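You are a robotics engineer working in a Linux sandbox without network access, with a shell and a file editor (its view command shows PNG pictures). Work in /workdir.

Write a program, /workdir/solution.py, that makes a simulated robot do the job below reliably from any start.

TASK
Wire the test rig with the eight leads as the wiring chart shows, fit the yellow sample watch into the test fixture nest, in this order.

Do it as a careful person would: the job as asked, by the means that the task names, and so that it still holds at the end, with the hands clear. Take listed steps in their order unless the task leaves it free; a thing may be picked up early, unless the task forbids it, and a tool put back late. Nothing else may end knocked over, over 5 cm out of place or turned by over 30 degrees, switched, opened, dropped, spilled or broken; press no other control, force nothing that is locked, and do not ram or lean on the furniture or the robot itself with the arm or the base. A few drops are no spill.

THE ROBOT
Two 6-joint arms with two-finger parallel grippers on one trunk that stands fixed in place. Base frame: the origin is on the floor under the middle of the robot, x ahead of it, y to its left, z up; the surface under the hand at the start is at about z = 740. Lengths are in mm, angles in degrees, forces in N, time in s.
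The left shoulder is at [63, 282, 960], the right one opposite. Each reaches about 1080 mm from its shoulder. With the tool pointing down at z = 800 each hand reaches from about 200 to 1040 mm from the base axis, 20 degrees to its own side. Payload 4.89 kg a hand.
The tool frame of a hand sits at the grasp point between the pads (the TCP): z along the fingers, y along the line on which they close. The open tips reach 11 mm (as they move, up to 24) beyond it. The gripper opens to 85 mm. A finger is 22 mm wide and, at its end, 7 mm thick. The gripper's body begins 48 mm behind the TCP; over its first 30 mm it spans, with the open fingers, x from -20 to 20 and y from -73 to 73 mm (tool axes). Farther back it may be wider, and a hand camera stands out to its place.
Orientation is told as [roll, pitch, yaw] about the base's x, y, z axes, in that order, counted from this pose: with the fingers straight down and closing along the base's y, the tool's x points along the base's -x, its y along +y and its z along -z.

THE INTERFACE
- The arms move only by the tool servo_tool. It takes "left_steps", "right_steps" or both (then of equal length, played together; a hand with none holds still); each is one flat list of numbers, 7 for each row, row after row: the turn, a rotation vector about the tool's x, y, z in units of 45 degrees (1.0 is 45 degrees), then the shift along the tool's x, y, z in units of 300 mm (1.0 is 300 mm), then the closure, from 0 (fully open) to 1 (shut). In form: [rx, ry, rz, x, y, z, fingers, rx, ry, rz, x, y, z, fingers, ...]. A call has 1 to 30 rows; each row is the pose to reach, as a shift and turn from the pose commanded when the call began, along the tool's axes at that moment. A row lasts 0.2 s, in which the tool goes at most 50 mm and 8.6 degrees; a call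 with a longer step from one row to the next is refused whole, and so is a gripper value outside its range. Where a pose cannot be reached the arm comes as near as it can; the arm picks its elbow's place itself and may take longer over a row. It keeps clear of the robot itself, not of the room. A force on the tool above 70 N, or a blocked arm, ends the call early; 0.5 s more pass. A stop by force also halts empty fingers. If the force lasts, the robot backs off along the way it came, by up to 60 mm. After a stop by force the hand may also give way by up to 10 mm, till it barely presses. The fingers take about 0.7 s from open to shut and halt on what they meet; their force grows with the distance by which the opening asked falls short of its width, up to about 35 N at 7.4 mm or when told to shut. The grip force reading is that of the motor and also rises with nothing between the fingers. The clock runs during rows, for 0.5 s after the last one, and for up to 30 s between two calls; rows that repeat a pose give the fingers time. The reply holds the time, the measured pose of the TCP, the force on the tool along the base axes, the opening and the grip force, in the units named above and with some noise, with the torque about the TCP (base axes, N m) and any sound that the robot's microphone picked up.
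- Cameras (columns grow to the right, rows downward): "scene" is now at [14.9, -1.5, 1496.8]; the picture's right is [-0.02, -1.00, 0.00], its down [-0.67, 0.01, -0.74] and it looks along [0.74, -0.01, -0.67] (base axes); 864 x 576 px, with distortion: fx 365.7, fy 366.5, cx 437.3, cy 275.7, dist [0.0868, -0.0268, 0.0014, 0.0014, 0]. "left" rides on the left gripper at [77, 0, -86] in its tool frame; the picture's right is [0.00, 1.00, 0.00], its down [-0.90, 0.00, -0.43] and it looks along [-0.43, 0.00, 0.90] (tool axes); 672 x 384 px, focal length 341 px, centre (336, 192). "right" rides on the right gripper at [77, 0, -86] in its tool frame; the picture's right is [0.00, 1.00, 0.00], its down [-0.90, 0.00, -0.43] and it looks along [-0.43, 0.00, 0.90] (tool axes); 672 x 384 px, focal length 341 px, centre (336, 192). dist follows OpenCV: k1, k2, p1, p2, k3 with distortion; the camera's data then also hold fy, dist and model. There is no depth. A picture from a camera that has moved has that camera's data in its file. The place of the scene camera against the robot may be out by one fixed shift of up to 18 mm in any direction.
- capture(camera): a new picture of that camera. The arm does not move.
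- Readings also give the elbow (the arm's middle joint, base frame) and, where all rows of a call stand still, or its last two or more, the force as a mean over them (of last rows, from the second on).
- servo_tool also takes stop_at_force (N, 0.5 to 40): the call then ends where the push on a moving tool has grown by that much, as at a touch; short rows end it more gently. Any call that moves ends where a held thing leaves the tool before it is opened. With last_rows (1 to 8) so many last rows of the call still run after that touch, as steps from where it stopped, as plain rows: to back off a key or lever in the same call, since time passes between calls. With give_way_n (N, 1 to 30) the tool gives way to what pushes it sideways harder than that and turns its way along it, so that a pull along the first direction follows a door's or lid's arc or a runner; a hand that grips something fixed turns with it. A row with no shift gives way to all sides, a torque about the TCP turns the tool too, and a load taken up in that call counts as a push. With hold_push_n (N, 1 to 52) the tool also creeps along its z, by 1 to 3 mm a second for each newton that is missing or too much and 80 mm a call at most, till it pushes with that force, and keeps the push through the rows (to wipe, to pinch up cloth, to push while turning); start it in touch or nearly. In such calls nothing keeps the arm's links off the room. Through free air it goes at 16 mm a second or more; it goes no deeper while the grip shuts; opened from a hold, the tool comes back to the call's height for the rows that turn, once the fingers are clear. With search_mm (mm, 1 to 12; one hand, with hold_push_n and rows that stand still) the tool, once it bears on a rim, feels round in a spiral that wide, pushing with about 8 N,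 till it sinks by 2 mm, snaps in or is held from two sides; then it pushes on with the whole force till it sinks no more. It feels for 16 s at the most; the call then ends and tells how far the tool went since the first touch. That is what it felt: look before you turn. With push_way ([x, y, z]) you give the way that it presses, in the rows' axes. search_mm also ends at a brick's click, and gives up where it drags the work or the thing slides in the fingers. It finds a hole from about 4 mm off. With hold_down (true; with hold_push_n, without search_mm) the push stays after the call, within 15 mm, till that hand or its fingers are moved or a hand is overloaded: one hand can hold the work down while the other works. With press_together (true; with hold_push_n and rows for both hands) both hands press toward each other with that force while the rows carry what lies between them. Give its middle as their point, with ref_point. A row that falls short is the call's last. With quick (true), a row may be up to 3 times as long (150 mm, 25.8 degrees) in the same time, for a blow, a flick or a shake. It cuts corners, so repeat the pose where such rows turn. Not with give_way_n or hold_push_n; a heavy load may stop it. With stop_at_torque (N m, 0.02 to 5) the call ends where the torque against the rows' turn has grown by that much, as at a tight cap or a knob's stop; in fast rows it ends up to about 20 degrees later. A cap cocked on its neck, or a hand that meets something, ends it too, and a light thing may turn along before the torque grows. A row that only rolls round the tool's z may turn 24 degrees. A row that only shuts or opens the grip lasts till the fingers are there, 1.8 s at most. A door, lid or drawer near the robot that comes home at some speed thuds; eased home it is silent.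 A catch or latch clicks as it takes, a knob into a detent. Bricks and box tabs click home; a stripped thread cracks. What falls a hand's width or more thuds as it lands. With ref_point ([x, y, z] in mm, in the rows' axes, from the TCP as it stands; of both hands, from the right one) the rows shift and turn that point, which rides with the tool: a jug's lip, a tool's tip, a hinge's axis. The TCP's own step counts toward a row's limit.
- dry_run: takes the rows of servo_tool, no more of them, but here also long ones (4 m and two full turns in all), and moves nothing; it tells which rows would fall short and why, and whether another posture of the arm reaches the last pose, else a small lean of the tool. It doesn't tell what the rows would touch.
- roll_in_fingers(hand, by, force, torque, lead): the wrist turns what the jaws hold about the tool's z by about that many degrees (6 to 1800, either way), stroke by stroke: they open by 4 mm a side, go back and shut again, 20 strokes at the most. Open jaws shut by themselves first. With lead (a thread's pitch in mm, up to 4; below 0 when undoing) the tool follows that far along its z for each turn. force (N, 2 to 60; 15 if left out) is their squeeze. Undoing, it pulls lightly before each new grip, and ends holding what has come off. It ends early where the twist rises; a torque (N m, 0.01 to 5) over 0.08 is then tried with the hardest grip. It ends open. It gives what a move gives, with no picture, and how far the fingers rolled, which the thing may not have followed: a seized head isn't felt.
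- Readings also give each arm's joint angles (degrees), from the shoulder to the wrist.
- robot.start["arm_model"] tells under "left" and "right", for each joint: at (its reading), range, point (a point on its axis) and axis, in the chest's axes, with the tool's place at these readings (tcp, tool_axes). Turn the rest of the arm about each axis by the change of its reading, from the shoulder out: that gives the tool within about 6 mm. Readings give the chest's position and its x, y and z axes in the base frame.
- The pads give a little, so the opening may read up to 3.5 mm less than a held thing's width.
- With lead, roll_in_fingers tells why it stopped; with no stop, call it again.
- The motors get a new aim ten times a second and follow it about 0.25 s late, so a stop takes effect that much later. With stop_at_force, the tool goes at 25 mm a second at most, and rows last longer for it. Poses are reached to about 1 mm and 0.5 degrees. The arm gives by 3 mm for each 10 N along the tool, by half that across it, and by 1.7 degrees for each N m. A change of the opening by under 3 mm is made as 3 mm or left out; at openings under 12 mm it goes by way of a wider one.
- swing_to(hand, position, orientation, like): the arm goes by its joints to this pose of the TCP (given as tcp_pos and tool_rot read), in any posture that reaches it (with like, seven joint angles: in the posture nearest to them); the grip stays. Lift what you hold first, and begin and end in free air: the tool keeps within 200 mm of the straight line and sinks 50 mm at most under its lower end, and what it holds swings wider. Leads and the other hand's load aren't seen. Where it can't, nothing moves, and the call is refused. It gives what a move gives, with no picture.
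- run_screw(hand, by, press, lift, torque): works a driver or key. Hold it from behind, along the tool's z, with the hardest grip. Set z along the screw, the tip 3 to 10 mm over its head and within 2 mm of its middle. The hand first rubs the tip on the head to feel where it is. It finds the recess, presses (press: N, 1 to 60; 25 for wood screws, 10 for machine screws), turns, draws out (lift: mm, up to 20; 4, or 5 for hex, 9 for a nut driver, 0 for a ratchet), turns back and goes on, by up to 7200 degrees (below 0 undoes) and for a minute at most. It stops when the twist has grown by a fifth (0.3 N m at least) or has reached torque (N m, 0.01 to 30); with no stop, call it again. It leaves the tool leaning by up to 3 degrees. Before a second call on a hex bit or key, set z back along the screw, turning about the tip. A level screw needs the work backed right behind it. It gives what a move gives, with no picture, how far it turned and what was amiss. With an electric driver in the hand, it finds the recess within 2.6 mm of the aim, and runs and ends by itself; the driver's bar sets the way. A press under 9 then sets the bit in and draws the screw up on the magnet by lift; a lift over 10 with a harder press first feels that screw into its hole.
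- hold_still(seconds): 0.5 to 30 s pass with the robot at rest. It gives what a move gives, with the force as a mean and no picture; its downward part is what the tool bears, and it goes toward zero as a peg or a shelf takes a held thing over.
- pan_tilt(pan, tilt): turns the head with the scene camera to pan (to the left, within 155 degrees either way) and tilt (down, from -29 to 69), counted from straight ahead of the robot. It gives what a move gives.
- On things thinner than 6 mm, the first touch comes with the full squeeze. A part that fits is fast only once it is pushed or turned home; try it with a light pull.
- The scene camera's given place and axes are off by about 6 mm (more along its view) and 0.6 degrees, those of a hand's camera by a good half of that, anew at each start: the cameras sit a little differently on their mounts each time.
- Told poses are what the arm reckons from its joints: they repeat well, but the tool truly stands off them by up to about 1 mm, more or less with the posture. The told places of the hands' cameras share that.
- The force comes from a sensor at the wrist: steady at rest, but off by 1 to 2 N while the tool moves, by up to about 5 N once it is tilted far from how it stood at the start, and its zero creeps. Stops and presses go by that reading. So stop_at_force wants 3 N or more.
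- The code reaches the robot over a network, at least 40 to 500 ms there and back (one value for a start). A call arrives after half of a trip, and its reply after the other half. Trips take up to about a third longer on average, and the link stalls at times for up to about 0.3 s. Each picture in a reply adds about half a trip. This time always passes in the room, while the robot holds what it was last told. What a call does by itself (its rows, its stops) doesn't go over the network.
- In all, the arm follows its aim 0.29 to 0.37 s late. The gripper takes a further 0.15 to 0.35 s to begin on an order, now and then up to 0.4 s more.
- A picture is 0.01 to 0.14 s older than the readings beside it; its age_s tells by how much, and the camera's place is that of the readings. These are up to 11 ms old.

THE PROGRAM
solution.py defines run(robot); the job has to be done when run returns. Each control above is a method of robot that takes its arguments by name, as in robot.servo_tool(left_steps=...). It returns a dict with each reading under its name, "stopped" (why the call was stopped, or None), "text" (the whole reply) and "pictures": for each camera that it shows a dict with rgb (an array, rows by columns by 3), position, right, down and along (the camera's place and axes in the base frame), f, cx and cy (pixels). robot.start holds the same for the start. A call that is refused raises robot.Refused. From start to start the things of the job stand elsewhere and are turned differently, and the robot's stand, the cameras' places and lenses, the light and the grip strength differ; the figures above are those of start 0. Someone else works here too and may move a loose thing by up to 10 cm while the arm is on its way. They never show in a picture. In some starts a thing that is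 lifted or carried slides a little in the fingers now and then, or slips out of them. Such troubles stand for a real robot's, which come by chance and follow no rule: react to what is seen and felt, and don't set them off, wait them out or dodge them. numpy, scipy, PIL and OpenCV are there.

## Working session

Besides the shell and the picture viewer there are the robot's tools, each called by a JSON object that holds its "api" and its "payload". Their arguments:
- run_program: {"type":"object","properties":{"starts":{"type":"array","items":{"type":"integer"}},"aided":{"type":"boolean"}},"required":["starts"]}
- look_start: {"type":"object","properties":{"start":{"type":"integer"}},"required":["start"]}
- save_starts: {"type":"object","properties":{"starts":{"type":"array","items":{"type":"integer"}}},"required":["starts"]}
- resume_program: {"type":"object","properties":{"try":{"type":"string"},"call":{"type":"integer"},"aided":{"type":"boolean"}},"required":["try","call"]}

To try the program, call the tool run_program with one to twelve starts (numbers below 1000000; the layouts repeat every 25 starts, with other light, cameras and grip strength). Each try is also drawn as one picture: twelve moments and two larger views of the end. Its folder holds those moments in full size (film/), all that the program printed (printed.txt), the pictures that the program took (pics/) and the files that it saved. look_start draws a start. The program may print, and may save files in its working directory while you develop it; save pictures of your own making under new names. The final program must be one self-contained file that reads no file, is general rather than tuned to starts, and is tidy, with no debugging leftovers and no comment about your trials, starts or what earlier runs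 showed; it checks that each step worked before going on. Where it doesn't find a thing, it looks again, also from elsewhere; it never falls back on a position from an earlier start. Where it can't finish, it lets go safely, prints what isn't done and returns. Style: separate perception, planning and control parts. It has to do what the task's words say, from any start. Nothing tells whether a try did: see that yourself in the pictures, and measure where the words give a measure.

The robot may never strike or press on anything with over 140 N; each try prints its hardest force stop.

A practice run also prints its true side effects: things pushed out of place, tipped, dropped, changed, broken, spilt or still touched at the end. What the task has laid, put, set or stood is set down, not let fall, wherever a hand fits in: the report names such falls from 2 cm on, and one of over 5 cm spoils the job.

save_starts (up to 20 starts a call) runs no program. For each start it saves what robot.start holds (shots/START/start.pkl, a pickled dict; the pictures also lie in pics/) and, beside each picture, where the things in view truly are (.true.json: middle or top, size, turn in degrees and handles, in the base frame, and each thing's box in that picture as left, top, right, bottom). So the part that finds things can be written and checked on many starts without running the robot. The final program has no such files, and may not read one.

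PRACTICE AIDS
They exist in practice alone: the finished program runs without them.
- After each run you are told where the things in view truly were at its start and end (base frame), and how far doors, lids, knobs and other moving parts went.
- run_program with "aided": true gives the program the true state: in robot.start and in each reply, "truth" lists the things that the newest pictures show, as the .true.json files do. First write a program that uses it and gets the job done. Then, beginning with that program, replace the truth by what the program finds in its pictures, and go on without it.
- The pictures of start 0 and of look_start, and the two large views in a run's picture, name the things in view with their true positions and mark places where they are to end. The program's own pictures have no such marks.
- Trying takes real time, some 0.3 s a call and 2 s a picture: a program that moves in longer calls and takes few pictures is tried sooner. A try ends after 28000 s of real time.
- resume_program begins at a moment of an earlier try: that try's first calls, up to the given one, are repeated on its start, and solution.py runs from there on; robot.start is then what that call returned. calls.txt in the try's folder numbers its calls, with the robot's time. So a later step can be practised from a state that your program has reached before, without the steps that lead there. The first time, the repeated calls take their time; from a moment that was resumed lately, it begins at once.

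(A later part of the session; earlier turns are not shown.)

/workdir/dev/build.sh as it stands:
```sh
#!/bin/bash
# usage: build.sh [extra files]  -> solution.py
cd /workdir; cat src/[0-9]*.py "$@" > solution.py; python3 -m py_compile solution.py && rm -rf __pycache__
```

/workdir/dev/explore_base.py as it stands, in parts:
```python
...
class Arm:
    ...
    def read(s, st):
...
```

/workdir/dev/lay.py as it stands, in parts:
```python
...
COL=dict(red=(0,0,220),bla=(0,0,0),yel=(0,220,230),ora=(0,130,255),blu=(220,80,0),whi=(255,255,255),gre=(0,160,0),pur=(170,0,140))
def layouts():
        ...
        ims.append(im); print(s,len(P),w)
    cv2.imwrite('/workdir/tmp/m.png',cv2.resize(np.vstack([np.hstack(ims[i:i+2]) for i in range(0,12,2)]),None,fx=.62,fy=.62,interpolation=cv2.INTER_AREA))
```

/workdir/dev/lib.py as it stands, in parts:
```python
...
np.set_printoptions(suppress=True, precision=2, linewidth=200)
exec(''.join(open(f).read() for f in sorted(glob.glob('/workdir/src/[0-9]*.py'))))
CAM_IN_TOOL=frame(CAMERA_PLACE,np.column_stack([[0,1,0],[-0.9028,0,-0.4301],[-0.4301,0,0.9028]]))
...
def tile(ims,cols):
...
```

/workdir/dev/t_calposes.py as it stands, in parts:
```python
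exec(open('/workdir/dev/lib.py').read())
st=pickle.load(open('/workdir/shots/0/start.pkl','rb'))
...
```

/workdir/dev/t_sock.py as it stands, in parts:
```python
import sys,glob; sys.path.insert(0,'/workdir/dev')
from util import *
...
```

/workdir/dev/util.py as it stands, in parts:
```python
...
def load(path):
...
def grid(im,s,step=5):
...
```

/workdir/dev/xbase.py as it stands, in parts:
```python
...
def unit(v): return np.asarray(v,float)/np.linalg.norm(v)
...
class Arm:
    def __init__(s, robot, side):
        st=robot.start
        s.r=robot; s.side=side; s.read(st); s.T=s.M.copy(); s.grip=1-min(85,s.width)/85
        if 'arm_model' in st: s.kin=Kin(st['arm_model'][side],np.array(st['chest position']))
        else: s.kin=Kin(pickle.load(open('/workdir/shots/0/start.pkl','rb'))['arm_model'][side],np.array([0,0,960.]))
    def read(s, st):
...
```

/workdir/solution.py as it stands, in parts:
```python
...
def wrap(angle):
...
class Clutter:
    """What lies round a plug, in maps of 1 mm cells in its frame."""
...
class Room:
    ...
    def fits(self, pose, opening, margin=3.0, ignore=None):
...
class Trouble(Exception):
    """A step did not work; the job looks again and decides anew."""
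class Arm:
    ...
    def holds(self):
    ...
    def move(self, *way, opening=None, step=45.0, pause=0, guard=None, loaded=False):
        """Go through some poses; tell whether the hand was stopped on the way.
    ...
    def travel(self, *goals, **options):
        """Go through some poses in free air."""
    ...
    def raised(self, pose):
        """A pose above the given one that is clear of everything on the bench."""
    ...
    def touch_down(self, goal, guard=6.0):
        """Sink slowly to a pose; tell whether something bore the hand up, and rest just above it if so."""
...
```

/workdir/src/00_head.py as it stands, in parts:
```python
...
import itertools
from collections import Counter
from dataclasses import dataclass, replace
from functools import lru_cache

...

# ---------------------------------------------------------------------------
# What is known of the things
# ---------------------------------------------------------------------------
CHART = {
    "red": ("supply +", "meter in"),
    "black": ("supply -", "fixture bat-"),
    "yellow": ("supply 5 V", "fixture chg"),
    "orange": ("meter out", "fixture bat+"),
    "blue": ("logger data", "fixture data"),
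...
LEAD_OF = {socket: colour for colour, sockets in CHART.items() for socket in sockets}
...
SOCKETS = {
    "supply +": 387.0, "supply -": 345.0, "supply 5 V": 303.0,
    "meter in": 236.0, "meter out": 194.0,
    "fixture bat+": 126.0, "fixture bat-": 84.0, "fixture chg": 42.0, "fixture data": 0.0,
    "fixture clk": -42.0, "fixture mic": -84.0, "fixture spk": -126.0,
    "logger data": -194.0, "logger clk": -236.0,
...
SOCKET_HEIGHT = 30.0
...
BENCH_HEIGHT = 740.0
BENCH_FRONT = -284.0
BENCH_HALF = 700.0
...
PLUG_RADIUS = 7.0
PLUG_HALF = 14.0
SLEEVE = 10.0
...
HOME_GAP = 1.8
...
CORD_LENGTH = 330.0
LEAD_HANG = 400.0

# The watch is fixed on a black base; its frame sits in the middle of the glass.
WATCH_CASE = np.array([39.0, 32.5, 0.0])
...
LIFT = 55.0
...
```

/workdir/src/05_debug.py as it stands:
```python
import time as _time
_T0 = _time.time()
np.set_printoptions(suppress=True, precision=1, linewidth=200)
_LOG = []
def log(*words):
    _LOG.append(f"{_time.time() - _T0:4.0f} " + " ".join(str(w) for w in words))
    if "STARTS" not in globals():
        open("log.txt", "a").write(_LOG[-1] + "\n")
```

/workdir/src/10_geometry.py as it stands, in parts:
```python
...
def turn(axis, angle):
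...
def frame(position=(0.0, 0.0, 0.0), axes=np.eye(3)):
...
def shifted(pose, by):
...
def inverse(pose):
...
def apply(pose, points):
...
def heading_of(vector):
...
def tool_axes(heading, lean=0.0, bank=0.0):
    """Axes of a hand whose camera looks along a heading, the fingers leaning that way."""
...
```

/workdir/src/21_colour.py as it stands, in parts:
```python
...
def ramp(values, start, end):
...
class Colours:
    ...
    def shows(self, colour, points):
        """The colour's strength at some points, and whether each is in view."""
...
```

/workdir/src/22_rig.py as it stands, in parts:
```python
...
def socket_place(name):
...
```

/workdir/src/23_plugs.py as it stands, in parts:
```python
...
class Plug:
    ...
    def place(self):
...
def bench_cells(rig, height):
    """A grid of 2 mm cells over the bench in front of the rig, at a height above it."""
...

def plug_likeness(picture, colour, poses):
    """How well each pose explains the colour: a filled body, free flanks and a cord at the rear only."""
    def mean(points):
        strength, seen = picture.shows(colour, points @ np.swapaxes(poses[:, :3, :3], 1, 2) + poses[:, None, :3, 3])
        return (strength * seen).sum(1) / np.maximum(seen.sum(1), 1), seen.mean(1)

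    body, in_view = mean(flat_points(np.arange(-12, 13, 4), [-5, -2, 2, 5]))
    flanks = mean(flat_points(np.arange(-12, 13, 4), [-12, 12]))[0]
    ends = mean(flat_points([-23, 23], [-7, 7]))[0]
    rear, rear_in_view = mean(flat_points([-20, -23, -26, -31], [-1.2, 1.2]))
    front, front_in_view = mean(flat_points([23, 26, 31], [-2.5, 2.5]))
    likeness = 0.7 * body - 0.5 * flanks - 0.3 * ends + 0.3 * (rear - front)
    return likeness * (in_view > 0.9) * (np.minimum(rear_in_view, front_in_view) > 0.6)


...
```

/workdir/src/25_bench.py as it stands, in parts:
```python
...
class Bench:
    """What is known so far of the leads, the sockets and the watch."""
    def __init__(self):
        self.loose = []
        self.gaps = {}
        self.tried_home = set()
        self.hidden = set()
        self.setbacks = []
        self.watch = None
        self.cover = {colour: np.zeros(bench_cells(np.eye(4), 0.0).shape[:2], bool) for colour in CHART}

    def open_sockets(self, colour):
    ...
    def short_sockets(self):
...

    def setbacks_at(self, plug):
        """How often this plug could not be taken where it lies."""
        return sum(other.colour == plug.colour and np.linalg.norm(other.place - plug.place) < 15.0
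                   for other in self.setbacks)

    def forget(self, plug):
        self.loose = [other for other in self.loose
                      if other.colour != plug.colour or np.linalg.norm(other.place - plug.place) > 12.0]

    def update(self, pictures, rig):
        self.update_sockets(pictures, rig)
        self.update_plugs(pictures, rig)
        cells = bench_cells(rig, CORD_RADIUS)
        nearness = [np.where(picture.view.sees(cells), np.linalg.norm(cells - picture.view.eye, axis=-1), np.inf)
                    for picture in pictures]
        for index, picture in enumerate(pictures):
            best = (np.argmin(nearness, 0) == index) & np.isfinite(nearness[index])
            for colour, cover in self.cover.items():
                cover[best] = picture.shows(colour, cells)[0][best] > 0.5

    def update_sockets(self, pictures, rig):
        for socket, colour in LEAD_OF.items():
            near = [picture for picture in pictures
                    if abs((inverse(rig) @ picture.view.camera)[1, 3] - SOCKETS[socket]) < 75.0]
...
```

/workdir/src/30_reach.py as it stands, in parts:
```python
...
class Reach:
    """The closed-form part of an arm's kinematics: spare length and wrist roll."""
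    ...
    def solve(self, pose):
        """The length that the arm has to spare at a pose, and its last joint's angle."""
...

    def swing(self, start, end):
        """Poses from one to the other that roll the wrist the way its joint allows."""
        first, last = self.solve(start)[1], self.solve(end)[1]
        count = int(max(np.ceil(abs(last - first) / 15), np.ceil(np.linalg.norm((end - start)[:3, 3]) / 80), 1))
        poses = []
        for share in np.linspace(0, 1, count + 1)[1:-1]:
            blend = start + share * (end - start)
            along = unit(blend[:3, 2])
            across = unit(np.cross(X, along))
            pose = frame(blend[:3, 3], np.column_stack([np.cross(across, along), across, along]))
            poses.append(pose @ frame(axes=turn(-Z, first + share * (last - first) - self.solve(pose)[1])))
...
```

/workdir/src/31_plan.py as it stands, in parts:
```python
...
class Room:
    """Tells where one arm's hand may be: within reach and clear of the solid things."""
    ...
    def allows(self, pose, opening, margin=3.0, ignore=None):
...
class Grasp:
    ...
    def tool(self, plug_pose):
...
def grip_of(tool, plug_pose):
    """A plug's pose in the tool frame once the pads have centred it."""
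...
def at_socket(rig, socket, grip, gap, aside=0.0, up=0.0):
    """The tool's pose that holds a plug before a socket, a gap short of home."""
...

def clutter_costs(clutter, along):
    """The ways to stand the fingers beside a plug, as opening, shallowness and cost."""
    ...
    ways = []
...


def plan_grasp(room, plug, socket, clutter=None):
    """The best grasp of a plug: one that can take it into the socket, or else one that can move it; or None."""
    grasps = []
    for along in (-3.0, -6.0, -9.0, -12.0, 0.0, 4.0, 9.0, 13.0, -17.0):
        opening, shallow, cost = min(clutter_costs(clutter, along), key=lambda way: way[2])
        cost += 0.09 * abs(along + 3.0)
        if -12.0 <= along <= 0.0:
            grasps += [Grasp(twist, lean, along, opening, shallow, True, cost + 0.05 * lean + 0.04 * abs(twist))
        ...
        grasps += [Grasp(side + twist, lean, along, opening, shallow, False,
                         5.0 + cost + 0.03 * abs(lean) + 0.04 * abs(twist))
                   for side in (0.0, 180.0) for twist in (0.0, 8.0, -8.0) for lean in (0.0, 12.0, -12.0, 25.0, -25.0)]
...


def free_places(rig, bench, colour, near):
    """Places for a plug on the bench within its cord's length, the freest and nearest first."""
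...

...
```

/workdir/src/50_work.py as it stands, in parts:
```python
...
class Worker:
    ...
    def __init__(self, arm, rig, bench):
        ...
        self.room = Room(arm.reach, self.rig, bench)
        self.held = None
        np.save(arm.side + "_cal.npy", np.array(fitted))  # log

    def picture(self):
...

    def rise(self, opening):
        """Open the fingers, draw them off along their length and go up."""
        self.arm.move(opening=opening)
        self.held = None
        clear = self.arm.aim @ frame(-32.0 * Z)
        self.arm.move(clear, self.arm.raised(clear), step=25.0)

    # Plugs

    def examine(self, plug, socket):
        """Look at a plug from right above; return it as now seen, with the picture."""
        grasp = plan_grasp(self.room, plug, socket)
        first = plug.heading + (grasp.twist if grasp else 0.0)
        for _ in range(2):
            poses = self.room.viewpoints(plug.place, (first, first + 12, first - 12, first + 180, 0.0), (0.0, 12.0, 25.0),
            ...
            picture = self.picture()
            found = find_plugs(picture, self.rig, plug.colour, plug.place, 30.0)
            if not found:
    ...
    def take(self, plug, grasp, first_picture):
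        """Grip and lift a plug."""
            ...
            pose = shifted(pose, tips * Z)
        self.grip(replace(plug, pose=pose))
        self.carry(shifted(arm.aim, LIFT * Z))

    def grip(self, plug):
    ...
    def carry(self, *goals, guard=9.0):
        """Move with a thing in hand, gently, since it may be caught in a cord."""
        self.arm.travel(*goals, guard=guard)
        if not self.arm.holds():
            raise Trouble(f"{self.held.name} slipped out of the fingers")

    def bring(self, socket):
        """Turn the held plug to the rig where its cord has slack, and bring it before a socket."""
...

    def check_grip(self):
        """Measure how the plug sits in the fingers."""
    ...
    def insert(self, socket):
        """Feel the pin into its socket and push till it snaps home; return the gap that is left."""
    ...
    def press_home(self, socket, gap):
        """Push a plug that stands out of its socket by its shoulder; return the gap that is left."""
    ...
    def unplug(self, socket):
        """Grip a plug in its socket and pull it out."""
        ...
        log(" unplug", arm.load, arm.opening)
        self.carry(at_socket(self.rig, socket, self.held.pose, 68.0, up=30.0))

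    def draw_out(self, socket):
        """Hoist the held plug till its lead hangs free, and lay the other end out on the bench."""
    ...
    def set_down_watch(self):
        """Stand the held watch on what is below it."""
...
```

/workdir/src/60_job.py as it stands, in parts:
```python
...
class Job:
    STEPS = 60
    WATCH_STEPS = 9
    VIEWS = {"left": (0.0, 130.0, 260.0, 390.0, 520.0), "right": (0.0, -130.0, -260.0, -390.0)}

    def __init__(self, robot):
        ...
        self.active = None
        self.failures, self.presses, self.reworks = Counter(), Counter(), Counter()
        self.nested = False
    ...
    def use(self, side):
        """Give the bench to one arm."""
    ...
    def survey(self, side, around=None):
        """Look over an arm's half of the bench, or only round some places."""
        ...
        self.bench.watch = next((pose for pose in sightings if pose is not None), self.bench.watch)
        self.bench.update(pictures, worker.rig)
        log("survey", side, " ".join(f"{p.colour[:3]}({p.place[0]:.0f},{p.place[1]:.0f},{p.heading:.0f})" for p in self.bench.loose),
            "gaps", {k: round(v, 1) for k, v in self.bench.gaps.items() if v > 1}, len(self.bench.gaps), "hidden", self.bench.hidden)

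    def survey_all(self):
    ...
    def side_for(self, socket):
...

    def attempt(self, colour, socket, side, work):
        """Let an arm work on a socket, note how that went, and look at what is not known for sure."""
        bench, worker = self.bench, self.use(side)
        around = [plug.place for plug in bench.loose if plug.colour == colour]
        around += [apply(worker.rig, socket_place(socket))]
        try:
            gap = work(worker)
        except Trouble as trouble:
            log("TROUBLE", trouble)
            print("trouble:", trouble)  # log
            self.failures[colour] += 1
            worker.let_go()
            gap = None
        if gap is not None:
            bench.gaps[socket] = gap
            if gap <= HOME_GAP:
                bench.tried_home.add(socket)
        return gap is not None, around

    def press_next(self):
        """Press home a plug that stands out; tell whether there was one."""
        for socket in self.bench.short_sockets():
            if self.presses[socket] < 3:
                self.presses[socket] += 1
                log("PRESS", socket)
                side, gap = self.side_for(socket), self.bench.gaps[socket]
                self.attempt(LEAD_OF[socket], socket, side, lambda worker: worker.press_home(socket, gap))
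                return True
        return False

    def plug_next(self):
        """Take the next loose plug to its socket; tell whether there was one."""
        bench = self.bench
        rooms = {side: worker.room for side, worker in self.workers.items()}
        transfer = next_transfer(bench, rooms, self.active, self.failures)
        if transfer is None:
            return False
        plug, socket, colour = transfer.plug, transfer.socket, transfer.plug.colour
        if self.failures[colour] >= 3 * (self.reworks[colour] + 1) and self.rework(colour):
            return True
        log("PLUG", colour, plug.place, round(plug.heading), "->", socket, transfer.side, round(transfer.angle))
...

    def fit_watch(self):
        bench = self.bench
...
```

```bash
cd /workdir; rm -rf tmp/src_v2; cp -r src tmp/src_v2; python3 - <<'E'
s=open('src/31_plan.py').read()
a=s.index('def free_places'); b=s.index('# ---------------------------------------------------------------------------\n# Planning: the watch')
open('src/34_watchplan.py','w').write('\n\n'+s[b:])
s=s[:a].rstrip()+'\n'
s=s.replace('''    """The best grasp of a plug: one that can take it into the socket, or else one that can move it; or None."""
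    grasps = []
''','''    """The best grasp of a plug: one that can take it into the socket, or else one that can move it; or None."""
    grasps, failed = [], room.bench.setbacks_at(plug)
''').replace('''        cost += 0.09 * abs(along + 3.0)
        if -12.0 <= along <= 0.0:''','''        cost += 0.09 * abs(along + 3.0) + 6.0 * sum(tried is not None and abs(tried - along) < 7.0 for tried in failed)
        if socket is not None and -12.0 <= along <= 0.0:''').replace('''                         5.0 + cost + 0.03''','''                         5.0 * (socket is not None) + cost + 0.03''')
open('src/31_plan.py','w').write(s)
E
cat > src/32_floor.py <<'E'


# ---------------------------------------------------------------------------
# Planning: where to lay a lead
# ---------------------------------------------------------------------------

def outside_bow(colour, points):
    """How far some points in the rig's frame lie outside the bow that a lead makes once it is wired."""
    first, second = (SOCKETS[socket] for socket in CHART[colour])
    half = abs(first - second) / 2
    reach = 2 * PLUG_HALF + SLEEVE + np.sqrt(2 * (CORD_LENGTH / np.pi) ** 2 - half ** 2)
    radius = min(half, 70.0)
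    aside = np.abs(points[..., 1] - (first + second) / 2) - half
    return np.hypot(np.maximum(aside + radius, 0.0), np.maximum(-points[..., 0] - reach + radius, 0.0)) - radius


class Floor:
    """Maps in the rig's frame of what speaks against laying one lead's plugs and cord on each part of the bench."""

    def __init__(self, rig, bench, colour, for_long=False):
        self.rig, self.colour = rig, colour
        cells = bench_cells(np.eye(4), PLUG_RADIUS)
        waiting = [other for other in CHART if other != colour and bench.open_sockets(other)]
        wired = [other for other in CHART if other != colour and not bench.open_sockets(other)]
        loose = bench.distance_to(waiting)
        self.plugs = 6.0 * ramp(loose, 42.0, 0.0) ** 2 + 4.0 * ramp(bench.distance_to(wired), 38.0, 0.0) ** 2
        self.plugs += 2.0 * ramp(cells[..., 0], -235.0, -260.0) + ramp(cells[..., 0], -130.0, -80.0)
        self.cords = ramp(loose, 14.0, 0.0) * (6.0 if for_long else 1.0)
        for plug in bench.loose:
            if plug.colour != colour:
                apart = np.linalg.norm(cells - apply(inverse(rig), plug.place), axis=-1)
                self.plugs += 6.0 * ramp(apart, 55.0, 15.0)
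                self.cords += ramp(apart, 35.0, 10.0) * (20.0 if for_long else 3.0)
        if for_long and waiting:
            bows = np.min([outside_bow(other, cells) for other in waiting], 0)
            self.plugs += 8.0 * ramp(bows, 55.0, 0.0)
            self.cords += 2.0 * ramp(bows, 20.0, -20.0)
        barred = (cells[..., 0] < -262.0) | (cells[..., 0] > -50.0) | (np.abs(cells[..., 1]) > BENCH_HALF - 80.0)
        if bench.watch is not None:
            apart = np.linalg.norm((cells - apply(inverse(rig), bench.watch[:3, 3]))[..., :2], axis=-1)
            self.plugs += 30.0 * ramp(apart, 115.0, 70.0)
            barred |= apart < 70.0
        self.plugs[barred] = self.cords[barred] = 1000.0

    def plug_costs(self, places, ways):
        return on_map(self.plugs, places[:, None] + np.arange(-30.0, 31.0, 15.0)[:, None] * ways[:, None]).mean(1)

    def cord_costs(self, starts, ends):
        return on_map(self.cords, starts[:, None] + np.linspace(0.1, 0.9, 30)[:, None] * (ends - starts)[:, None]).mean(1)

    def ranked(self, places, ways, costs):
        """Poses of a plug in the base frame with their costs, the cheapest first."""
        for index in np.argsort(costs)[:600]:
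            if costs[index] < 30.0:
                pose = frame([*places[index], PLUG_RADIUS - SOCKET_HEIGHT], turn(Z, heading_of(ways[index])))
                yield self.rig @ pose, float(costs[index])

    def tails(self, socket):
        """Poses for the loose plug while the other is in a socket: cord drawn out, on the side of its own socket."""
        side = np.sign(sum(SOCKETS[either] - SOCKETS[socket] for either in CHART[self.colour]))
        root = np.array([-PLUG_HALF - HANG_OFFSET, SOCKETS[socket]])
        lengths, angles = grid(np.arange(190.0, 316.0, 5.0), np.radians(np.arange(36.0, 80.0, 2.0))).reshape(-1, 2).T
        ways = np.column_stack([-np.cos(angles), side * np.sin(angles)])
        places = root + lengths[:, None] * ways
        costs = self.plug_costs(places, ways) + self.cord_costs(places, root) + ((315.0 - lengths) / 120.0) ** 2
        return self.ranked(places, ways, costs)

    def berths(self):
        """Poses for one plug of a lead that lies straight and out of the way, the other being behind it."""
        x, y, angles = grid(np.arange(-250.0, -70.0, 10.0), np.arange(-600.0, 601.0, 12.0),
                            np.radians([*range(50, 131, 8), *range(-130, -49, 8)])).reshape(-1, 3).T
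        places, ways = np.column_stack([x, y]), np.column_stack([np.cos(angles), np.sin(angles)])
        others = places - LAID_LENGTH * ways
        ends = self.plug_costs(places, ways), self.plug_costs(others, ways)
        home = np.mean([SOCKETS[socket] for socket in CHART[self.colour]])
        costs = np.minimum(*ends) + 0.4 * np.maximum(*ends) + self.cord_costs(places, others)
        return self.ranked(places, ways, costs + 0.001 * np.abs((y + others[:, 1]) / 2 - home))


def paying_out(tail, goal, grip):
    """The tool's poses that land the plug of a hanging lead at a tail's place, and pay the cord out to a goal."""
    root = apply(goal @ grip, -HANG_OFFSET * X)
    way = unit((root - tail[:3, 3]) * [1, 1, 0])
    tip = tail[:3, 3] - 26.0 * way - PLUG_RADIUS * Z
    poses = [shifted(goal, tip - 30.0 * way + (LEAD_HANG + 45.0) * Z - root)]
    for run in np.linspace(0.0, (root - tip) @ way, 7):
        poses.append(shifted(goal, tip + run * way + (LEAD_HANG - 0.3 * run - run ** 2 / 750.0) * Z - root))
    return poses


def plan_tail(room, colour, socket, grip):
    """The tool's way that lays a hanging lead out and ends before a socket, the loose plug's pose and the cost."""
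    goal = before_socket(room.rig, socket, grip)
    for tail, cost in Floor(room.rig, room.bench, colour).tails(socket):
        way = paying_out(tail, goal, grip)
        if all(room.reach.allows(pose) for pose in way):
            return way + [goal], tail, cost
    return None


def plan_berth(room, colour, grip):
    """The tool's way that lays a hanging lead straight and out of the way, or None."""
    for head, _ in Floor(room.rig, room.bench, colour, for_long=True).berths():
        goal = head @ inverse(grip)
        way = paying_out(head @ frame(-LAID_LENGTH * X), goal, grip)
        if all(room.reach.allows(pose) for pose in way) and room.allows(goal, 30.0, 8.0):
            return way + [goal]
    return None
E
cat > src/33_order.py <<'E'


# ---------------------------------------------------------------------------
# Planning: which lead comes next
# ---------------------------------------------------------------------------

@dataclass
class Errand:
    """An arm taking a plug to a socket or, without one, moving the plug's lead out of the way."""
    side: str
    plug: Plug
    socket: str
    cost: float


def obstacles(bench, rig, waiting):
    """For each waiting lead the others that lie on it, and those that its bow would bury or that bar its sockets."""
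    places = {colour: apply(inverse(rig), [plug.place for plug in bench.plugs(colour)]) for colour in waiting}
    distances = {colour: bench.distance_to([colour]) for colour in waiting}
    layers = {colour: (bench.berthed.get(colour, (0, 0))[1], places[colour][:, 0].max()) for colour in waiting}
    above, before = ({colour: set() for colour in waiting} for _ in range(2))
    for colour, other in itertools.permutations(waiting, 2):
        nearest = min(on_map(distances[one], places[two]).min() for one, two in ((colour, other), (other, colour)))
        if layers[other] > layers[colour] and nearest < 18.0:
            above[colour].add(other)
        margins = outside_bow(colour, places[other])
        fronts = np.array([socket_place(socket) - 8.0 * X for socket in CHART[colour]])
        if margins.min() < 12.0 or margins.max() < 35.0 or on_map(distances[other], fronts).min() < 16.0:
            before[colour].add(other)
    return above, before


def can_all_be_wired(needs, moved):
    left = set(needs)
    while ready := {colour for colour in left if not (needs[colour] - moved) & left}:
        left -= ready
    return not left


def next_leads(bench, rig, waiting):
    """The leads that can be wired now without burying another, and else the one to move out of the way first."""
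    above, before = obstacles(bench, rig, waiting)
    settled = {colour for colour, (count, _) in bench.berthed.items() if count >= 2}
    needs = {colour: (above[colour] | before[colour]) - settled for colour in waiting}
    log("needs", {c[:3]: (sorted(o[:3] for o in above[c]), sorted(o[:3] for o in before[c])) for c in waiting})
    ready = [colour for colour in waiting if not needs[colour]]
    if ready:
        return ready, None
    movable = sorted(set(waiting) - settled, key=lambda colour: (colour in bench.berthed, len(above[colour]), colour))
    choices = (moved for count in range(1, len(movable) + 1) for moved in itertools.combinations(movable, count))
    colour = next(moved for moved in choices if can_all_be_wired(needs, set(moved)))[0]
    while above[colour] - settled:
        colour = min(above[colour] - settled)
    return [], colour


def errands(bench, rooms, colour, wiring):
    """All ways to take a loose plug of a lead, into a socket or just to move it."""
    sockets = bench.open_sockets(colour) if wiring else [None]
    for plug, socket, (side, room) in itertools.product(bench.plugs(colour), sockets, rooms.items()):
        grasp = plan_grasp(room, plug, socket)
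        if grasp is None:
            continue
        others = bench.distance_to(set(CHART) - {colour})
        cost = grasp.cost + 4.0 * len(bench.setbacks_at(plug)) + 2.0 * (plug.likeness < 0.8)
        cost += 4.0 * ramp(on_map(others, apply(inverse(room.rig), plug.place)), 24.0, 6.0)
        if socket is None:
            cost += 0.004 * abs(plug.place[1] - room.reach.shoulder[1])
        elif not room.reach.allows(frame(apply(room.rig, socket_place(socket)), tool_axes(0.0, 22.0))):
            cost += 8.0
        elif len(sockets) == 2 and grasp.direct:
            plan = plan_tail(room, colour, socket, grip_of(grasp.tool(plug.pose), plug.pose))
            cost += plan[2] if plan else 20.0
        yield Errand(side, plug, socket, cost)


def next_errand(bench, rooms, active, colours):
    """What to do next with the leads of some colours, or None. A lead that has been begun is finished first."""
    def best(leads, wiring):
        ways = [way for colour in leads for way in errands(bench, rooms, colour, wiring)]
        return min(ways, key=lambda way: way.cost + 0.5 * (way.side != active), default=None)

    begun = [colour for colour in colours if len(bench.open_sockets(colour)) == 1]
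    waiting = [colour for colour in colours if len(bench.open_sockets(colour)) == 2 and bench.plugs(colour)]
    if begun or not waiting:
        return best(begun, True)
    ready, in_the_way = next_leads(bench, rooms[active].rig, waiting)
    return best(ready, True) or best([in_the_way] if in_the_way else [], False) or best(waiting, True)
E
python3 - <<'E'
import re
p='/workdir/src/'
s=open(p+'00_head.py').read()
s=s.replace('LEAD_HANG = 400.0\n','''HANG_OFFSET = 55.0  # a lead hangs this far behind the plug by which it is held,
LEAD_HANG = 365.0  # and this far down
LAID_LENGTH = 360.0  # from plug to plug when it lies loosely straight
''')
open(p+'00_head.py','w').write(s)
s=open(p+'31_plan.py').read()
s=s.replace('''def clutter_costs''','''def before_socket(rig, socket, grip):
    return at_socket(rig, socket, grip, 50.0, up=30.0)


def clutter_costs''')
open(p+'31_plan.py','w').write(s)
s=open(p+'23_plugs.py').read()
s=s.replace('''def plug_likeness''','''def on_map(layer, points):
    """The values of a map of the bench's cells at some points in the rig's frame."""
    cells = np.round((np.asarray(points)[..., :2] - [BENCH_FRONT, -BENCH_HALF]) / 2.0).astype(int)
    return layer[tuple(np.moveaxis(np.clip(cells, 0, np.array(layer.shape) - 1), -1, 0))]


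def plug_likeness''')
open(p+'23_plugs.py','w').write(s)
s=open(p+'25_bench.py').read()
s=s.replace('''        self.setbacks = []
''','''        self.setbacks = []
        self.berthed = {}
''')
a=s.index('    def setbacks_at'); b=s.index('    def forget')
s=s[:a]+'''    def setbacks_at(self, plug):
        """For each time that this plug could not be taken where it lies: where along it that was tried, or None."""
        return [along for other, along in self.setbacks
                if other.colour == plug.colour and np.linalg.norm(other.place - plug.place) < 15.0]

    def plugs(self, colour):
        """The loose plugs of a lead that are still worth trying."""
        return [plug for plug in self.loose if plug.colour == colour and len(self.setbacks_at(plug)) < 3]

    def distance_to(self, colours):
        """A map of the distance to the nearest lead of some colours."""
        free = ~np.any([np.zeros_like(self.cover["red"]), *(self.cover[colour] for colour in colours)], 0)
        return 2.0 * np.minimum(cv2.distanceTransform(free.astype(np.uint8), cv2.DIST_L2, 3), 500.0)

    def note_berth(self, colour):
        """Count a lead's move out of the way, and rank it above all others."""
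        count = self.berthed.get(colour, (0, 0))[0]
        self.berthed[colour] = (count + 1, 1 + sum(count for count, _ in self.berthed.values()))

'''+s[b:]
s=s.replace('''                cover[best] = picture.shows(colour, cells)[0][best] > 0.5
''','''                cover[best] = picture.shows(colour, cells)[0][best] > 0.5
        for cover in self.cover.values():
            labels = ndimage.label(ndimage.binary_dilation(cover))[0] * cover
            cover &= np.bincount(labels.ravel())[labels] >= 14
''')
open(p+'25_bench.py','w').write(s)
E
cat > dev/sim_plan.py <<'E'
# offline: ordering and placements on synthetic cover maps
import sys; sys.path.insert(0,'/workdir/dev')
exec(open('/workdir/dev/lib.py').read())
from lay import layouts, COL
NAME={c[:3]:c for c in CHART}
st=pickle.load(open('/workdir/shots/0/start.pkl','rb'))
reach={s:Reach(st['arm_model'][s],np.array(st['chest position'])) for s in ('left','right')}
def cell(p): return (int((p[1]+700)/2),int((p[0]-BENCH_FRONT)/2))
def draw(b,c,pts):
    m=np.zeros(b.cover[c].shape,np.uint8)
    cv2.polylines(m,[np.array([cell(p) for p in pts])],False,1,2)
    for p,q in ((pts[0],pts[1]),(pts[-1],pts[-2])):
        d=unit(np.array(q)[:2]-p[:2]); cv2.line(m,cell(p[:2]-8*d),cell(p[:2]+8*d),1,7)
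    b.cover[c]=m>0
def pict(b,text):
    im=np.full(b.cover['red'].shape+(3,),150,np.uint8)
    for c in CHART: im[b.cover[c]]=COL[c[:3]]
    cv2.circle(im,cell(apply(inverse(rig),b.watch[:3,3])),14,(0,200,200),-1)
    im=np.ascontiguousarray(im[::-1,::-1]); cv2.putText(im,text,(3,132),0,.5,(0,0,0),1); im[0]=0; im[:,0]=0
    return im
ims=[]
for s,(rig,P,w) in layouts().items():
    if len(sys.argv)>1 and str(s) not in sys.argv[1:]: continue
    b=Bench(); rooms={k:Room(reach[k],rig,b) for k in reach}
    b.loose=[Plug(NAME[c],rig@frame([x,y,-23],turn(Z,h)),1) for c,x,y,h in P]
    b.watch=rig@frame([-100,520,0])
    for c in CHART:
        p,q=[inverse(rig)@k.pose for k in b.plugs(c)]; d=unit(p[:3,0]+q[:3,0]); 
        draw(b,c,[p[:3,3],p[:3,3]-150*d,(p[:3,3]+q[:3,3])/2-175*d,q[:3,3]-150*d,q[:3,3]])
    active='left'; seq=[]; t0=time.time()
    for _ in range(20):
        e=next_errand(b,rooms,active,list(CHART))
        if e is None: break
        active=e.side; c=e.plug.colour; room=rooms[e.side]; g=plan_grasp(room,e.plug,e.socket); grip=grip_of(g.tool(e.plug.pose),e.plug.pose)
        b.loose=[p for p in b.loose if p.colour!=c]
        if e.socket is None or not g.direct:
            way=plan_berth(room,c,grip); head=way[-1]@grip; tail=head@frame(-LAID_LENGTH*X,turn(Z,180))
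            b.loose+=[Plug(c,head,1),Plug(c,tail,1)]; b.note_berth(c); draw(b,c,[apply(inverse(rig),k[:3,3]) for k in (head,tail)])
            seq.append(c[:3].upper()+('' if e.socket is None else '!')); ims.append(pict(b,f'{s} berth {c}'))
        else:
            way,tail,cost=plan_tail(room,c,e.socket,grip); b.gaps[e.socket]=0; b.loose.append(Plug(c,tail,1))
            e2=next_errand(b,rooms,active,list(CHART)); g2=plan_grasp(rooms[e2.side],e2.plug,e2.socket)
            seq.append(f'{c[:3]}({e.side[0]}{e2.side[0]} {cost:.1f}{"" if g2.direct else "!"})'); active=e2.side
            b.loose.pop(); b.gaps[e2.socket]=0
            y1,y2=(SOCKETS[k] for k in CHART[c]); a=(y1-y2)/2; bb=np.sqrt(2*105**2-a*a)
            draw(b,c,[np.array([-14,y1])]+[np.array([-38-bb*np.sin(t),(y1+y2)/2+a*np.cos(t)]) for t in np.linspace(0,np.pi,20)]+[np.array([-14,y2])])
    print(s,' '.join(seq),round(time.time()-t0))
cv2.imwrite('/workdir/tmp/m.png',cv2.resize(tile(ims[:24],2),None,fx=.85,fy=.85,interpolation=cv2.INTER_AREA))
E
python3 dev/sim_plan.py
```

```text
25 ora(ll 0.9) bla(ll 0.1) pur(rr 0.1) whi(rr 0.1) gre(rr 0.1) blu(rr 0.0) red(ll 0.2) yel(ll 0.0) 8
26 yel(ll 0.2) bla(ll 0.2) ora(ll 0.2) red(ll 0.0) BLU whi(rr 0.3) pur(rr 0.2) gre(rr 0.0) blu(rr 0.0) 4
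27 red(ll 0.2) ora(ll 0.9) bla(ll 0.1) yel(ll 0.0) BLU GRE pur(rr 0.0) whi(rr 0.4) gre(rr 0.0) blu(rr 0.0) 5
28 red(ll 0.2) bla(ll 0.6) yel(ll 0.2) ora(ll 0.0) pur(rr 0.4) whi(rr 0.0) blu(rr 0.0) gre(rr 0.0) 6
29 blu(rr 0.2) whi(rr 0.1) gre(rr 0.1) pur(rr 0.0) yel(ll 1.0) red(ll 0.0) ora(ll 0.0) bla(ll 0.0) 6
30 red(ll 0.2) yel(ll 0.3) ora(ll 0.0) bla(ll 0.0) BLU whi(rr 0.5) gre(rr 0.0) pur(rr 0.0) blu(rr 0.0) 6
31 ora(ll 0.2) yel(lr 0.6) red(ll 0.0) bla(ll 0.0) whi(rr 0.2) blu(rr 0.1) gre(rr 0.1) pur(rr 0.0) 3
32 red(ll 0.2) bla(ll 0.5) yel(ll 0.2) ora(ll 0.0) PUR whi(rr 0.0) blu(rr 0.0) gre(rr 0.0) pur(rr 0.0) 4
33 ora(ll 0.3) bla(ll 0.3) red(ll 0.0) yel(ll 0.0) GRE pur(rr 0.2) gre(rr 0.1) blu(rr 0.0) whi(rr 0.0) 5
34 red(ll 0.2) bla(ll 0.2) ora(ll 0.5) BLU whi(rr 0.1) blu(rr 0.3) gre(rr 0.1) pur(rr 0.0) yel(ll 0.0) 5
35 red(ll 0.2) bla(ll 0.2) yel(ll 0.2) ora(ll 0.0) PUR whi(rr 0.0) blu(rr 0.1) gre(rr 0.0) pur(rr 0.0) 5
36 gre(rr 0.3) pur(rr 0.2) red(ll 0.5) ora(ll 0.0) bla(ll 0.0) yel(ll 0.0) blu(rr 0.0) whi(rr 0.0) 6
```

View /workdir/tmp/m.png

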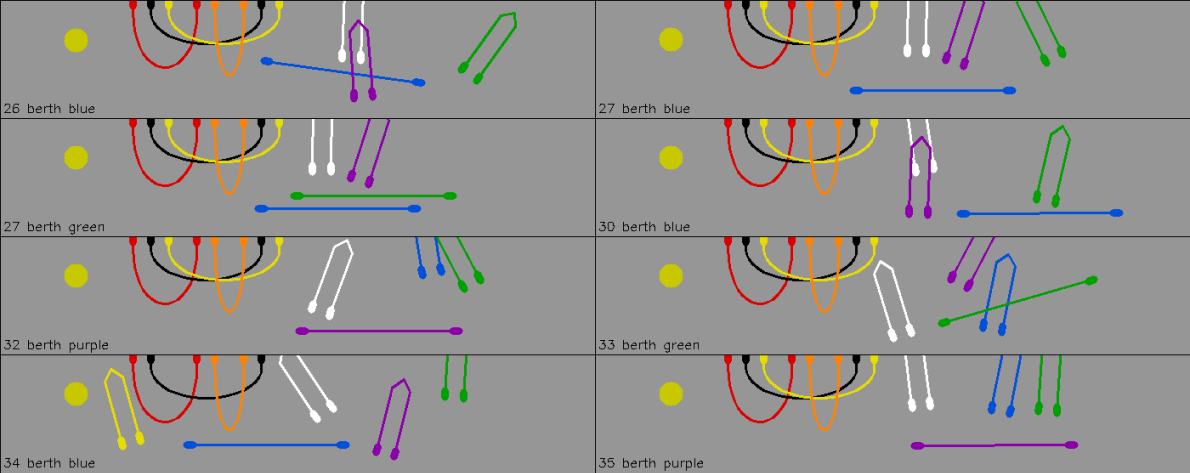

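```bash
cd /workdir; python3 - <<'E'
p='/workdir/src/'
s=open(p+'30_reach.py').read()
s=s.replace('''    def swing(self, start, end):''','''    def nearest(self, start, end):
        """A pose like the end one that the arm gets to from the start without swinging its wrist round."""
        while self.solve(end)[0] < 8.0:
            end = shifted(end, 5.0 * unit((self.shoulder - end[:3, 3]) * [1, 1, 0]))
        first, last = self.solve(start)[1], self.solve(end)[1]
        roll = np.clip(first + wrap(last - first), 6.0 - self.roll_limit, self.roll_limit - 6.0)
        return end @ frame(axes=turn(-Z, roll - last))

    def swing(self, start, end):''')
open(p+'30_reach.py','w').write(s)

s=open(p+'50_work.py').read()
def cut(s,a,b,new):
    i=s.index(a); j=s.index(b,i); return s[:i]+new+s[j:]
s=s.replace("        self.held = None\n        np.save","        self.held, self.grasp = None, None\n        np.save")
s=cut(s,'    def rise(','    # Plugs','''    def rise(self, opening):
        """Open the fingers, draw them off along their length and go up, shedding a cord that clings to them."""
        arm = self.arm
        arm.move(opening=opening)
        self.held = None
        low = arm.aim
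        for roll in (0.0, 40.0, -40.0):
            clear = arm.reach.nearest(low, low @ frame(-32.0 * Z, turn(Z, roll)))
            if not arm.move(clear, arm.raised(clear), step=25.0, guard=10.0):
                return
            arm.move(low @ frame(-8.0 * Z), step=25.0, guard=20.0, loaded=True)
        raise Trouble(f"the {arm.side} hand is caught in a cord")

''')
s=s.replace("plug.colour, plug.place, 30.0)","plug.colour, plug.place, 55.0)")
s=s.replace('''        self.grip(replace(plug, pose=pose))
        self.carry(shifted(arm.aim, LIFT * Z))
''','''        self.grip(replace(plug, pose=pose))
        self.carry(shifted(arm.aim, 20.0 * Z))
''')
s=cut(s,'    def bring(','    def check_grip','''    def slacken(self):
        """Give way to a cord that pulls at the hand."""
        arm = self.arm
        if np.linalg.norm(arm.load) > 3.0:
            goal = arm.reach.nearest(arm.aim, shifted(arm.aim, 40.0 * unit(arm.load)))
            if self.room.fits(goal, arm.opening, 8.0) and goal[2, 3] > BENCH_HEIGHT + 45.0:
                arm.move(goal, guard=15.0, loaded=True)

    def hoist(self, other):
        """Draw the held plug's lead out from under what lies on it, and lift it till it hangs free.

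        The other plug comes off the bench at the given place.
        """
        arm = self.arm
        start, plug = arm.aim, arm.aim @ self.held.pose
        ahead = unit(plug[:3, 0] * [1, 1, 0])
        bight = np.clip(0.7 * (200.0 - np.linalg.norm(other - plug[:3, 3])), 0.0, 110.0)
        top = shifted(start, other + HANG_OFFSET * ahead + (LEAD_HANG + 55.0) * Z - plug[:3, 3])
        out = shifted(start, bight * ahead + 130.0 * Z + (bight == 0.0) * 0.15 * (other - plug[:3, 3]))
        ways = [[shifted(start, 0.35 * bight * ahead + 25.0 * Z), out, top]]
        ways += [[shifted(out, aside), shifted(top, aside)] for aside in ([-70.0, 90.0, 0.0], [-70.0, -90.0, 0.0])]
        for way in ways:
            if not arm.move(*(arm.reach.nearest(start, pose) for pose in way), guard=7.0):
                return self.check_hold()
            self.slacken()
        raise Trouble(f"the {self.held.colour} lead is caught")

    def pay_out(self, way):
        """Take a hanging lead to the start of a way, and lay it out along it."""
        self.arm.travel(way[0], step=20.0, pause=3)
        self.watch_me()  # log
        self.carry(*way[1:])
        self.watch_me()  # log

    def watch_me(self):  # log
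        if OBSERVE: self.arm.robot.capture(camera="scene"); log("  pic scene")  # log

    def lay_out(self, socket):
        """Lay a hanging lead's loose plug on a free spot, and bring the held one before a socket."""
        colour = self.held.colour
        plan = plan_tail(self.room, colour, socket, self.held.pose)
        if plan is None:
            raise Trouble(f"there is no room for the loose end of the {colour} lead")
        log(" tail to", plan[1][:3, 3], round(heading_of(plan[1][:3, 0])), round(plan[2], 2))
        self.pay_out(plan[0])
        self.bench.expect(Plug(colour, plan[1], 0.85))

    def berth(self):
        """Lay a hanging lead out of the way."""
        colour = self.held.colour
        way = plan_berth(self.room, colour, self.held.pose)
        if way is None:
            raise Trouble(f"there is no room for the {colour} lead")
        log(" berth", (way[-1] @ self.held.pose)[:3, 3], round(heading_of((way[-1] @ self.held.pose)[:3, 0])))
        self.bench.note_berth(colour)
        self.pay_out([*way[:-1], shifted(way[-1], 16.0 * Z)])
        self.set_down_plug(way[-1])

    def move_tail(self):
        """Lay the held plug of a begun lead where it can be taken better."""
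        colour, arm = self.held.colour, self.arm
        socket = next(socket for socket in CHART[colour] if socket in self.bench.gaps)
        for tail, _ in Floor(self.rig, self.bench, colour).tails(socket):
            tool = tail @ inverse(self.held.pose)
            if arm.reach.allows(shifted(tool, LIFT * Z)) and self.room.allows(tool, 30.0, 8.0):
                self.carry(shifted(arm.aim, 35.0 * Z), shifted(tool, LIFT * Z), shifted(tool, 16.0 * Z))
                return self.set_down_plug(tool)
        raise Trouble(f"there is no better place for the {colour} plug")

    def set_down_plug(self, tool):
        self.arm.touch_down(shifted(tool, -1.0 * Z), 4.0)
        self.rise(26.0)

    def bring(self, socket):
        """Bring the second plug of a lead before its socket, high enough for the bow to come down from above."""
        arm, goal = self.arm, before_socket(self.rig, socket, self.held.pose)
        first = next(other for other in CHART[self.held.colour] if other != socket)
        anchor = apply(self.rig, socket_place(first) - 60.0 * X)
        slack = shifted(arm.aim, 35.0 * unit((anchor - arm.aim[:3, 3]) * [1, 1, 0]) + 45.0 * Z)
        height = np.interp(abs(SOCKETS[first] - SOCKETS[socket]), [220.0, 260.0], [70.0, 15.0])
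        self.carry(arm.reach.nearest(arm.aim, slack), shifted(goal, height * Z), goal)

''')
s=s.replace('''        self.arm.travel(*goals, guard=guard)
        if not self.arm.holds():''','''        self.arm.travel(*goals, guard=guard)
        self.check_hold()

    def check_hold(self):
        if not self.arm.holds():''')
s=s.replace("        self.carry(at_socket(self.rig, socket, self.held.pose, 68.0, up=30.0))\n","        self.carry(before_socket(self.rig, socket, self.held.pose))\n")
s=cut(s,'    def draw_out(','    # The watch','''    def run_errand(self, plug, socket, choosy):
        """Take a plug into its socket and return the gap; or move it or its lead to a better place and return None."""
        self.grasp = None
        begun = len(self.bench.open_sockets(plug.colour)) == 1
        others = [other.place for other in self.bench.loose if other.colour == plug.colour and other is not plug]
        plug, picture = self.examine(plug, socket)
        clutter = Clutter(picture, plug)
        grasp = plan_grasp(self.room, plug, socket, clutter)
        log(" grasp", grasp, clutter.under_own_cord, clutter.crossings)
        if grasp is None or choosy and grasp.cost > 12.0:
            raise Trouble(f"there is no good grasp of the {plug.colour} plug")
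        self.grasp = grasp
        self.take(plug, grasp, picture)
        if not begun:
            self.hoist(others[0] if others else plug.place)
        if not grasp.direct:
            self.move_tail() if begun else self.berth()
            return None
        self.bring(socket) if begun else self.lay_out(socket)
        self.check_grip()
        return self.insert(socket)

    def rework(self, socket):
        """Free a lead's loose end by its plugged one, and plug that in again; return the gap."""
        front = apply(self.rig, socket_place(socket) + [-200.0, 0.0, PLUG_RADIUS - SOCKET_HEIGHT])
        tails = [plug.place for plug in self.bench.loose if plug.colour == LEAD_OF[socket]]
        self.unplug(socket)
        self.check_grip()
        self.hoist(np.minimum(tails[0], [front[0], np.inf, np.inf]) if tails else front, False)
        self.lay_out(socket)
        self.check_grip()
        return self.insert(socket)

    def put_down(self):
        """Lay the held plug on the bench after a step that failed."""
        arm = self.arm
        self.slacken()
        if arm.aim[2, 3] > BENCH_HEIGHT + LEAD_HANG:
            with suppress(Trouble):
                return self.berth()
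        here = apply(inverse(self.rig) @ arm.aim, self.held.pose[:3, 3])
        arm.move(arm.reach.nearest(arm.aim, shifted(arm.aim, (np.clip(here[0], -235.0, -75.0) - here[0]) * X)), guard=12.0)
        tool = arm.reach.nearest(arm.aim, shifted(arm.aim, (PLUG_RADIUS - SOCKET_HEIGHT - here[2]) * Z))
        if arm.aim[2, 3] > tool[2, 3] + 20.0:
            arm.move(shifted(tool, 20.0 * Z), guard=12.0)
        self.set_down_plug(tool)

    def let_go(self):
        """Get the hand empty and up after a step that failed."""
        if self.held is not None and self.arm.holds():
            self.put_down() if self.held.colour else self.set_down_watch()
        elif self.arm.aim[2, 3] < self.arm.SAFE_HEIGHT - 1.0:
            self.rise(max(self.arm.opening + 8.0, 22.0))
        self.held = None

''')
s=s.replace('''    def hoist(self, other):''','''    def hoist(self, other, from_bench=True):''').replace("0.0, 110.0)\n        top","0.0, 110.0) * from_bench\n        top")
open(p+'50_work.py','w').write(s)

s=open(p+'00_head.py').read()
s=s.replace('from collections import Counter\n','from collections import Counter\nfrom contextlib import suppress\n')
open(p+'00_head.py','w').write(s)
s=open(p+'05_debug.py').read()
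open(p+'05_debug.py','w').write(s+'OBSERVE = False\n')

s=open(p+'25_bench.py').read()
s=cut(s,'    def forget','    def update(','''    def forget(self, plug):
        self.loose = [other for other in self.loose if other is not plug]

    def expect(self, plug):
        """Note where the only loose plug of a lead has been laid."""
        self.loose = [other for other in self.loose if other.colour != plug.colour] + [plug]

''')
open(p+'25_bench.py','w').write(s)

s=open(p+'60_job.py').read()
s=s.replace("self.failures, self.presses, self.reworks = Counter(), Counter(), Counter()","self.failures, self.stalls, self.presses, self.reworks = Counter(), Counter(), Counter(), Counter()")
s=s.replace("    STEPS = 60\n","    STEPS = 60\n    FAILURES = 7\n")
s=cut(s,'    def attempt','    def fit_watch','''    def attempt(self, colour, socket, side, work):
        """Let an arm work on a lead and note how that went; tell whether it went as planned."""
        bench, worker = self.bench, self.use(side)
        try:
            gap = work(worker)
        except Trouble as trouble:
            log("TROUBLE", trouble)
            self.failures[colour] += 1
            worker.let_go()
            return False
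        if gap is not None:
            bench.gaps[socket] = gap
            if gap <= HOME_GAP:
                bench.tried_home.add(socket)
        return gap is not None or socket is None

    def press_next(self):
        """Press home a plug that stands out; tell whether there was one."""
        for socket in self.bench.short_sockets():
            if self.presses[socket] < 3:
                self.presses[socket] += 1
                log("PRESS", socket)
                side, gap = self.side_for(socket), self.bench.gaps[socket]
                self.attempt(LEAD_OF[socket], socket, side, lambda worker: worker.press_home(socket, gap))
                return True
        return False

    def unfinished(self):
        return [colour for colour in CHART if self.bench.open_sockets(colour) and self.failures[colour] < self.FAILURES]

    def rework_next(self):
        """Draw out a begun lead whose second plug cannot be had; tell whether there was one."""
        bench = self.bench
        for colour in self.unfinished():
            plugged = [socket for socket in CHART[colour] if socket in bench.gaps]
            if plugged and (self.stalls[colour] >= 2 or not bench.plugs(colour)):
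                if not bench.plugs(colour):
                    self.survey_all()
                    if bench.plugs(colour) or plugged[0] not in bench.gaps:
                        return True
                self.stalls[colour] = 0
                self.failures[colour] += 1
                log("REWORK", plugged[0])
                side = self.side_for(plugged[0])
                if not self.attempt(colour, plugged[0], side, lambda worker: worker.rework(plugged[0])):
                    self.survey(side)
                return True
        return False

    def plug_next(self):
        """Take the next loose plug to its socket, or its lead out of the way; tell whether there was one."""
        bench = self.bench
        errand = next_errand(bench, {side: worker.room for side, worker in self.workers.items()}, self.active,
                             self.unfinished())
        if errand is None:
            return False
        plug, socket, colour = errand.plug, errand.socket, errand.plug.colour
        log("PLUG", colour, plug.place, round(plug.heading), "->", socket, errand.side, round(errand.cost, 1))
        begun = len(bench.open_sockets(colour)) == 1
        choosy = self.failures[colour] < (4 if begun else 2)
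        around = [other.place for other in bench.loose if other.colour == colour]
        around += [apply(self.workers[errand.side].rig, socket_place(name)) for name in CHART[colour]]
        went_well = self.attempt(colour, socket, errand.side, lambda worker: worker.run_errand(plug, socket, choosy))
        bench.forget(plug)
        if not went_well:
            grasp = self.workers[errand.side].grasp
            bench.setbacks.append((plug, grasp and grasp.along))
            self.stalls[colour] += begun
        if not went_well or socket is None:
            self.survey(errand.side)
        elif begun:
            self.survey(errand.side, around)
        return True

    def wire(self):
        checked = False
        for _ in range(self.STEPS):
            if self.press_next() or self.rework_next() or self.plug_next():
                checked = False
            elif checked:
                break
            else:
                self.survey_all()
                checked = True

''')
s=s.replace('''                print("trouble:", trouble)  # log\n''','')
s=s.replace('''    VIEWS = {"left": (0.0, 130.0, 260.0, 390.0, 520.0), "right": (0.0, -130.0, -260.0, -390.0)}''','''    VIEWS = {"left": (0.0, 130.0, 260.0, 390.0, 520.0), "right": (0.0, -130.0, -260.0, -390.0, -520.0)}''')
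s=s.replace('''        self.bench.update(pictures, worker.rig)
''','''        self.bench.update(pictures, worker.rig)
        log_cover(self.bench)
''')
open(p+'60_job.py','w').write(s)
open(p+'05_debug.py','a').write('''_COVERS = []
def log_cover(bench):
    col = dict(red=(0,0,220),black=(0,0,0),yellow=(0,220,230),orange=(0,130,255),blue=(220,80,0),white=(255,255,255),green=(0,160,0),purple=(170,0,140))
    im = np.full(bench.cover["red"].shape + (3,), 150, np.uint8)
    for c in col: im[bench.cover[c]] = col[c]
    im = np.ascontiguousarray(im[::-1, ::-1]); im[0] = 60
    cv2.putText(im, str(sum(" pic " in l for l in _LOG)), (3, 132), 0, .5, (0, 0, 0), 1)
    _COVERS.append(im)
    cv2.imwrite("covers.png", np.vstack(_COVERS))
''')
E
cat > dev/x_few.py <<'E'

OBSERVE = True
Job.STEPS = 6
E
./dev/build.sh dev/x_few.py; grep -n "reworks" solution.py
```

```text
1858:        self.failures, self.stalls, self.presses, self.reworks = Counter(), Counter(), Counter(), Counter()
```

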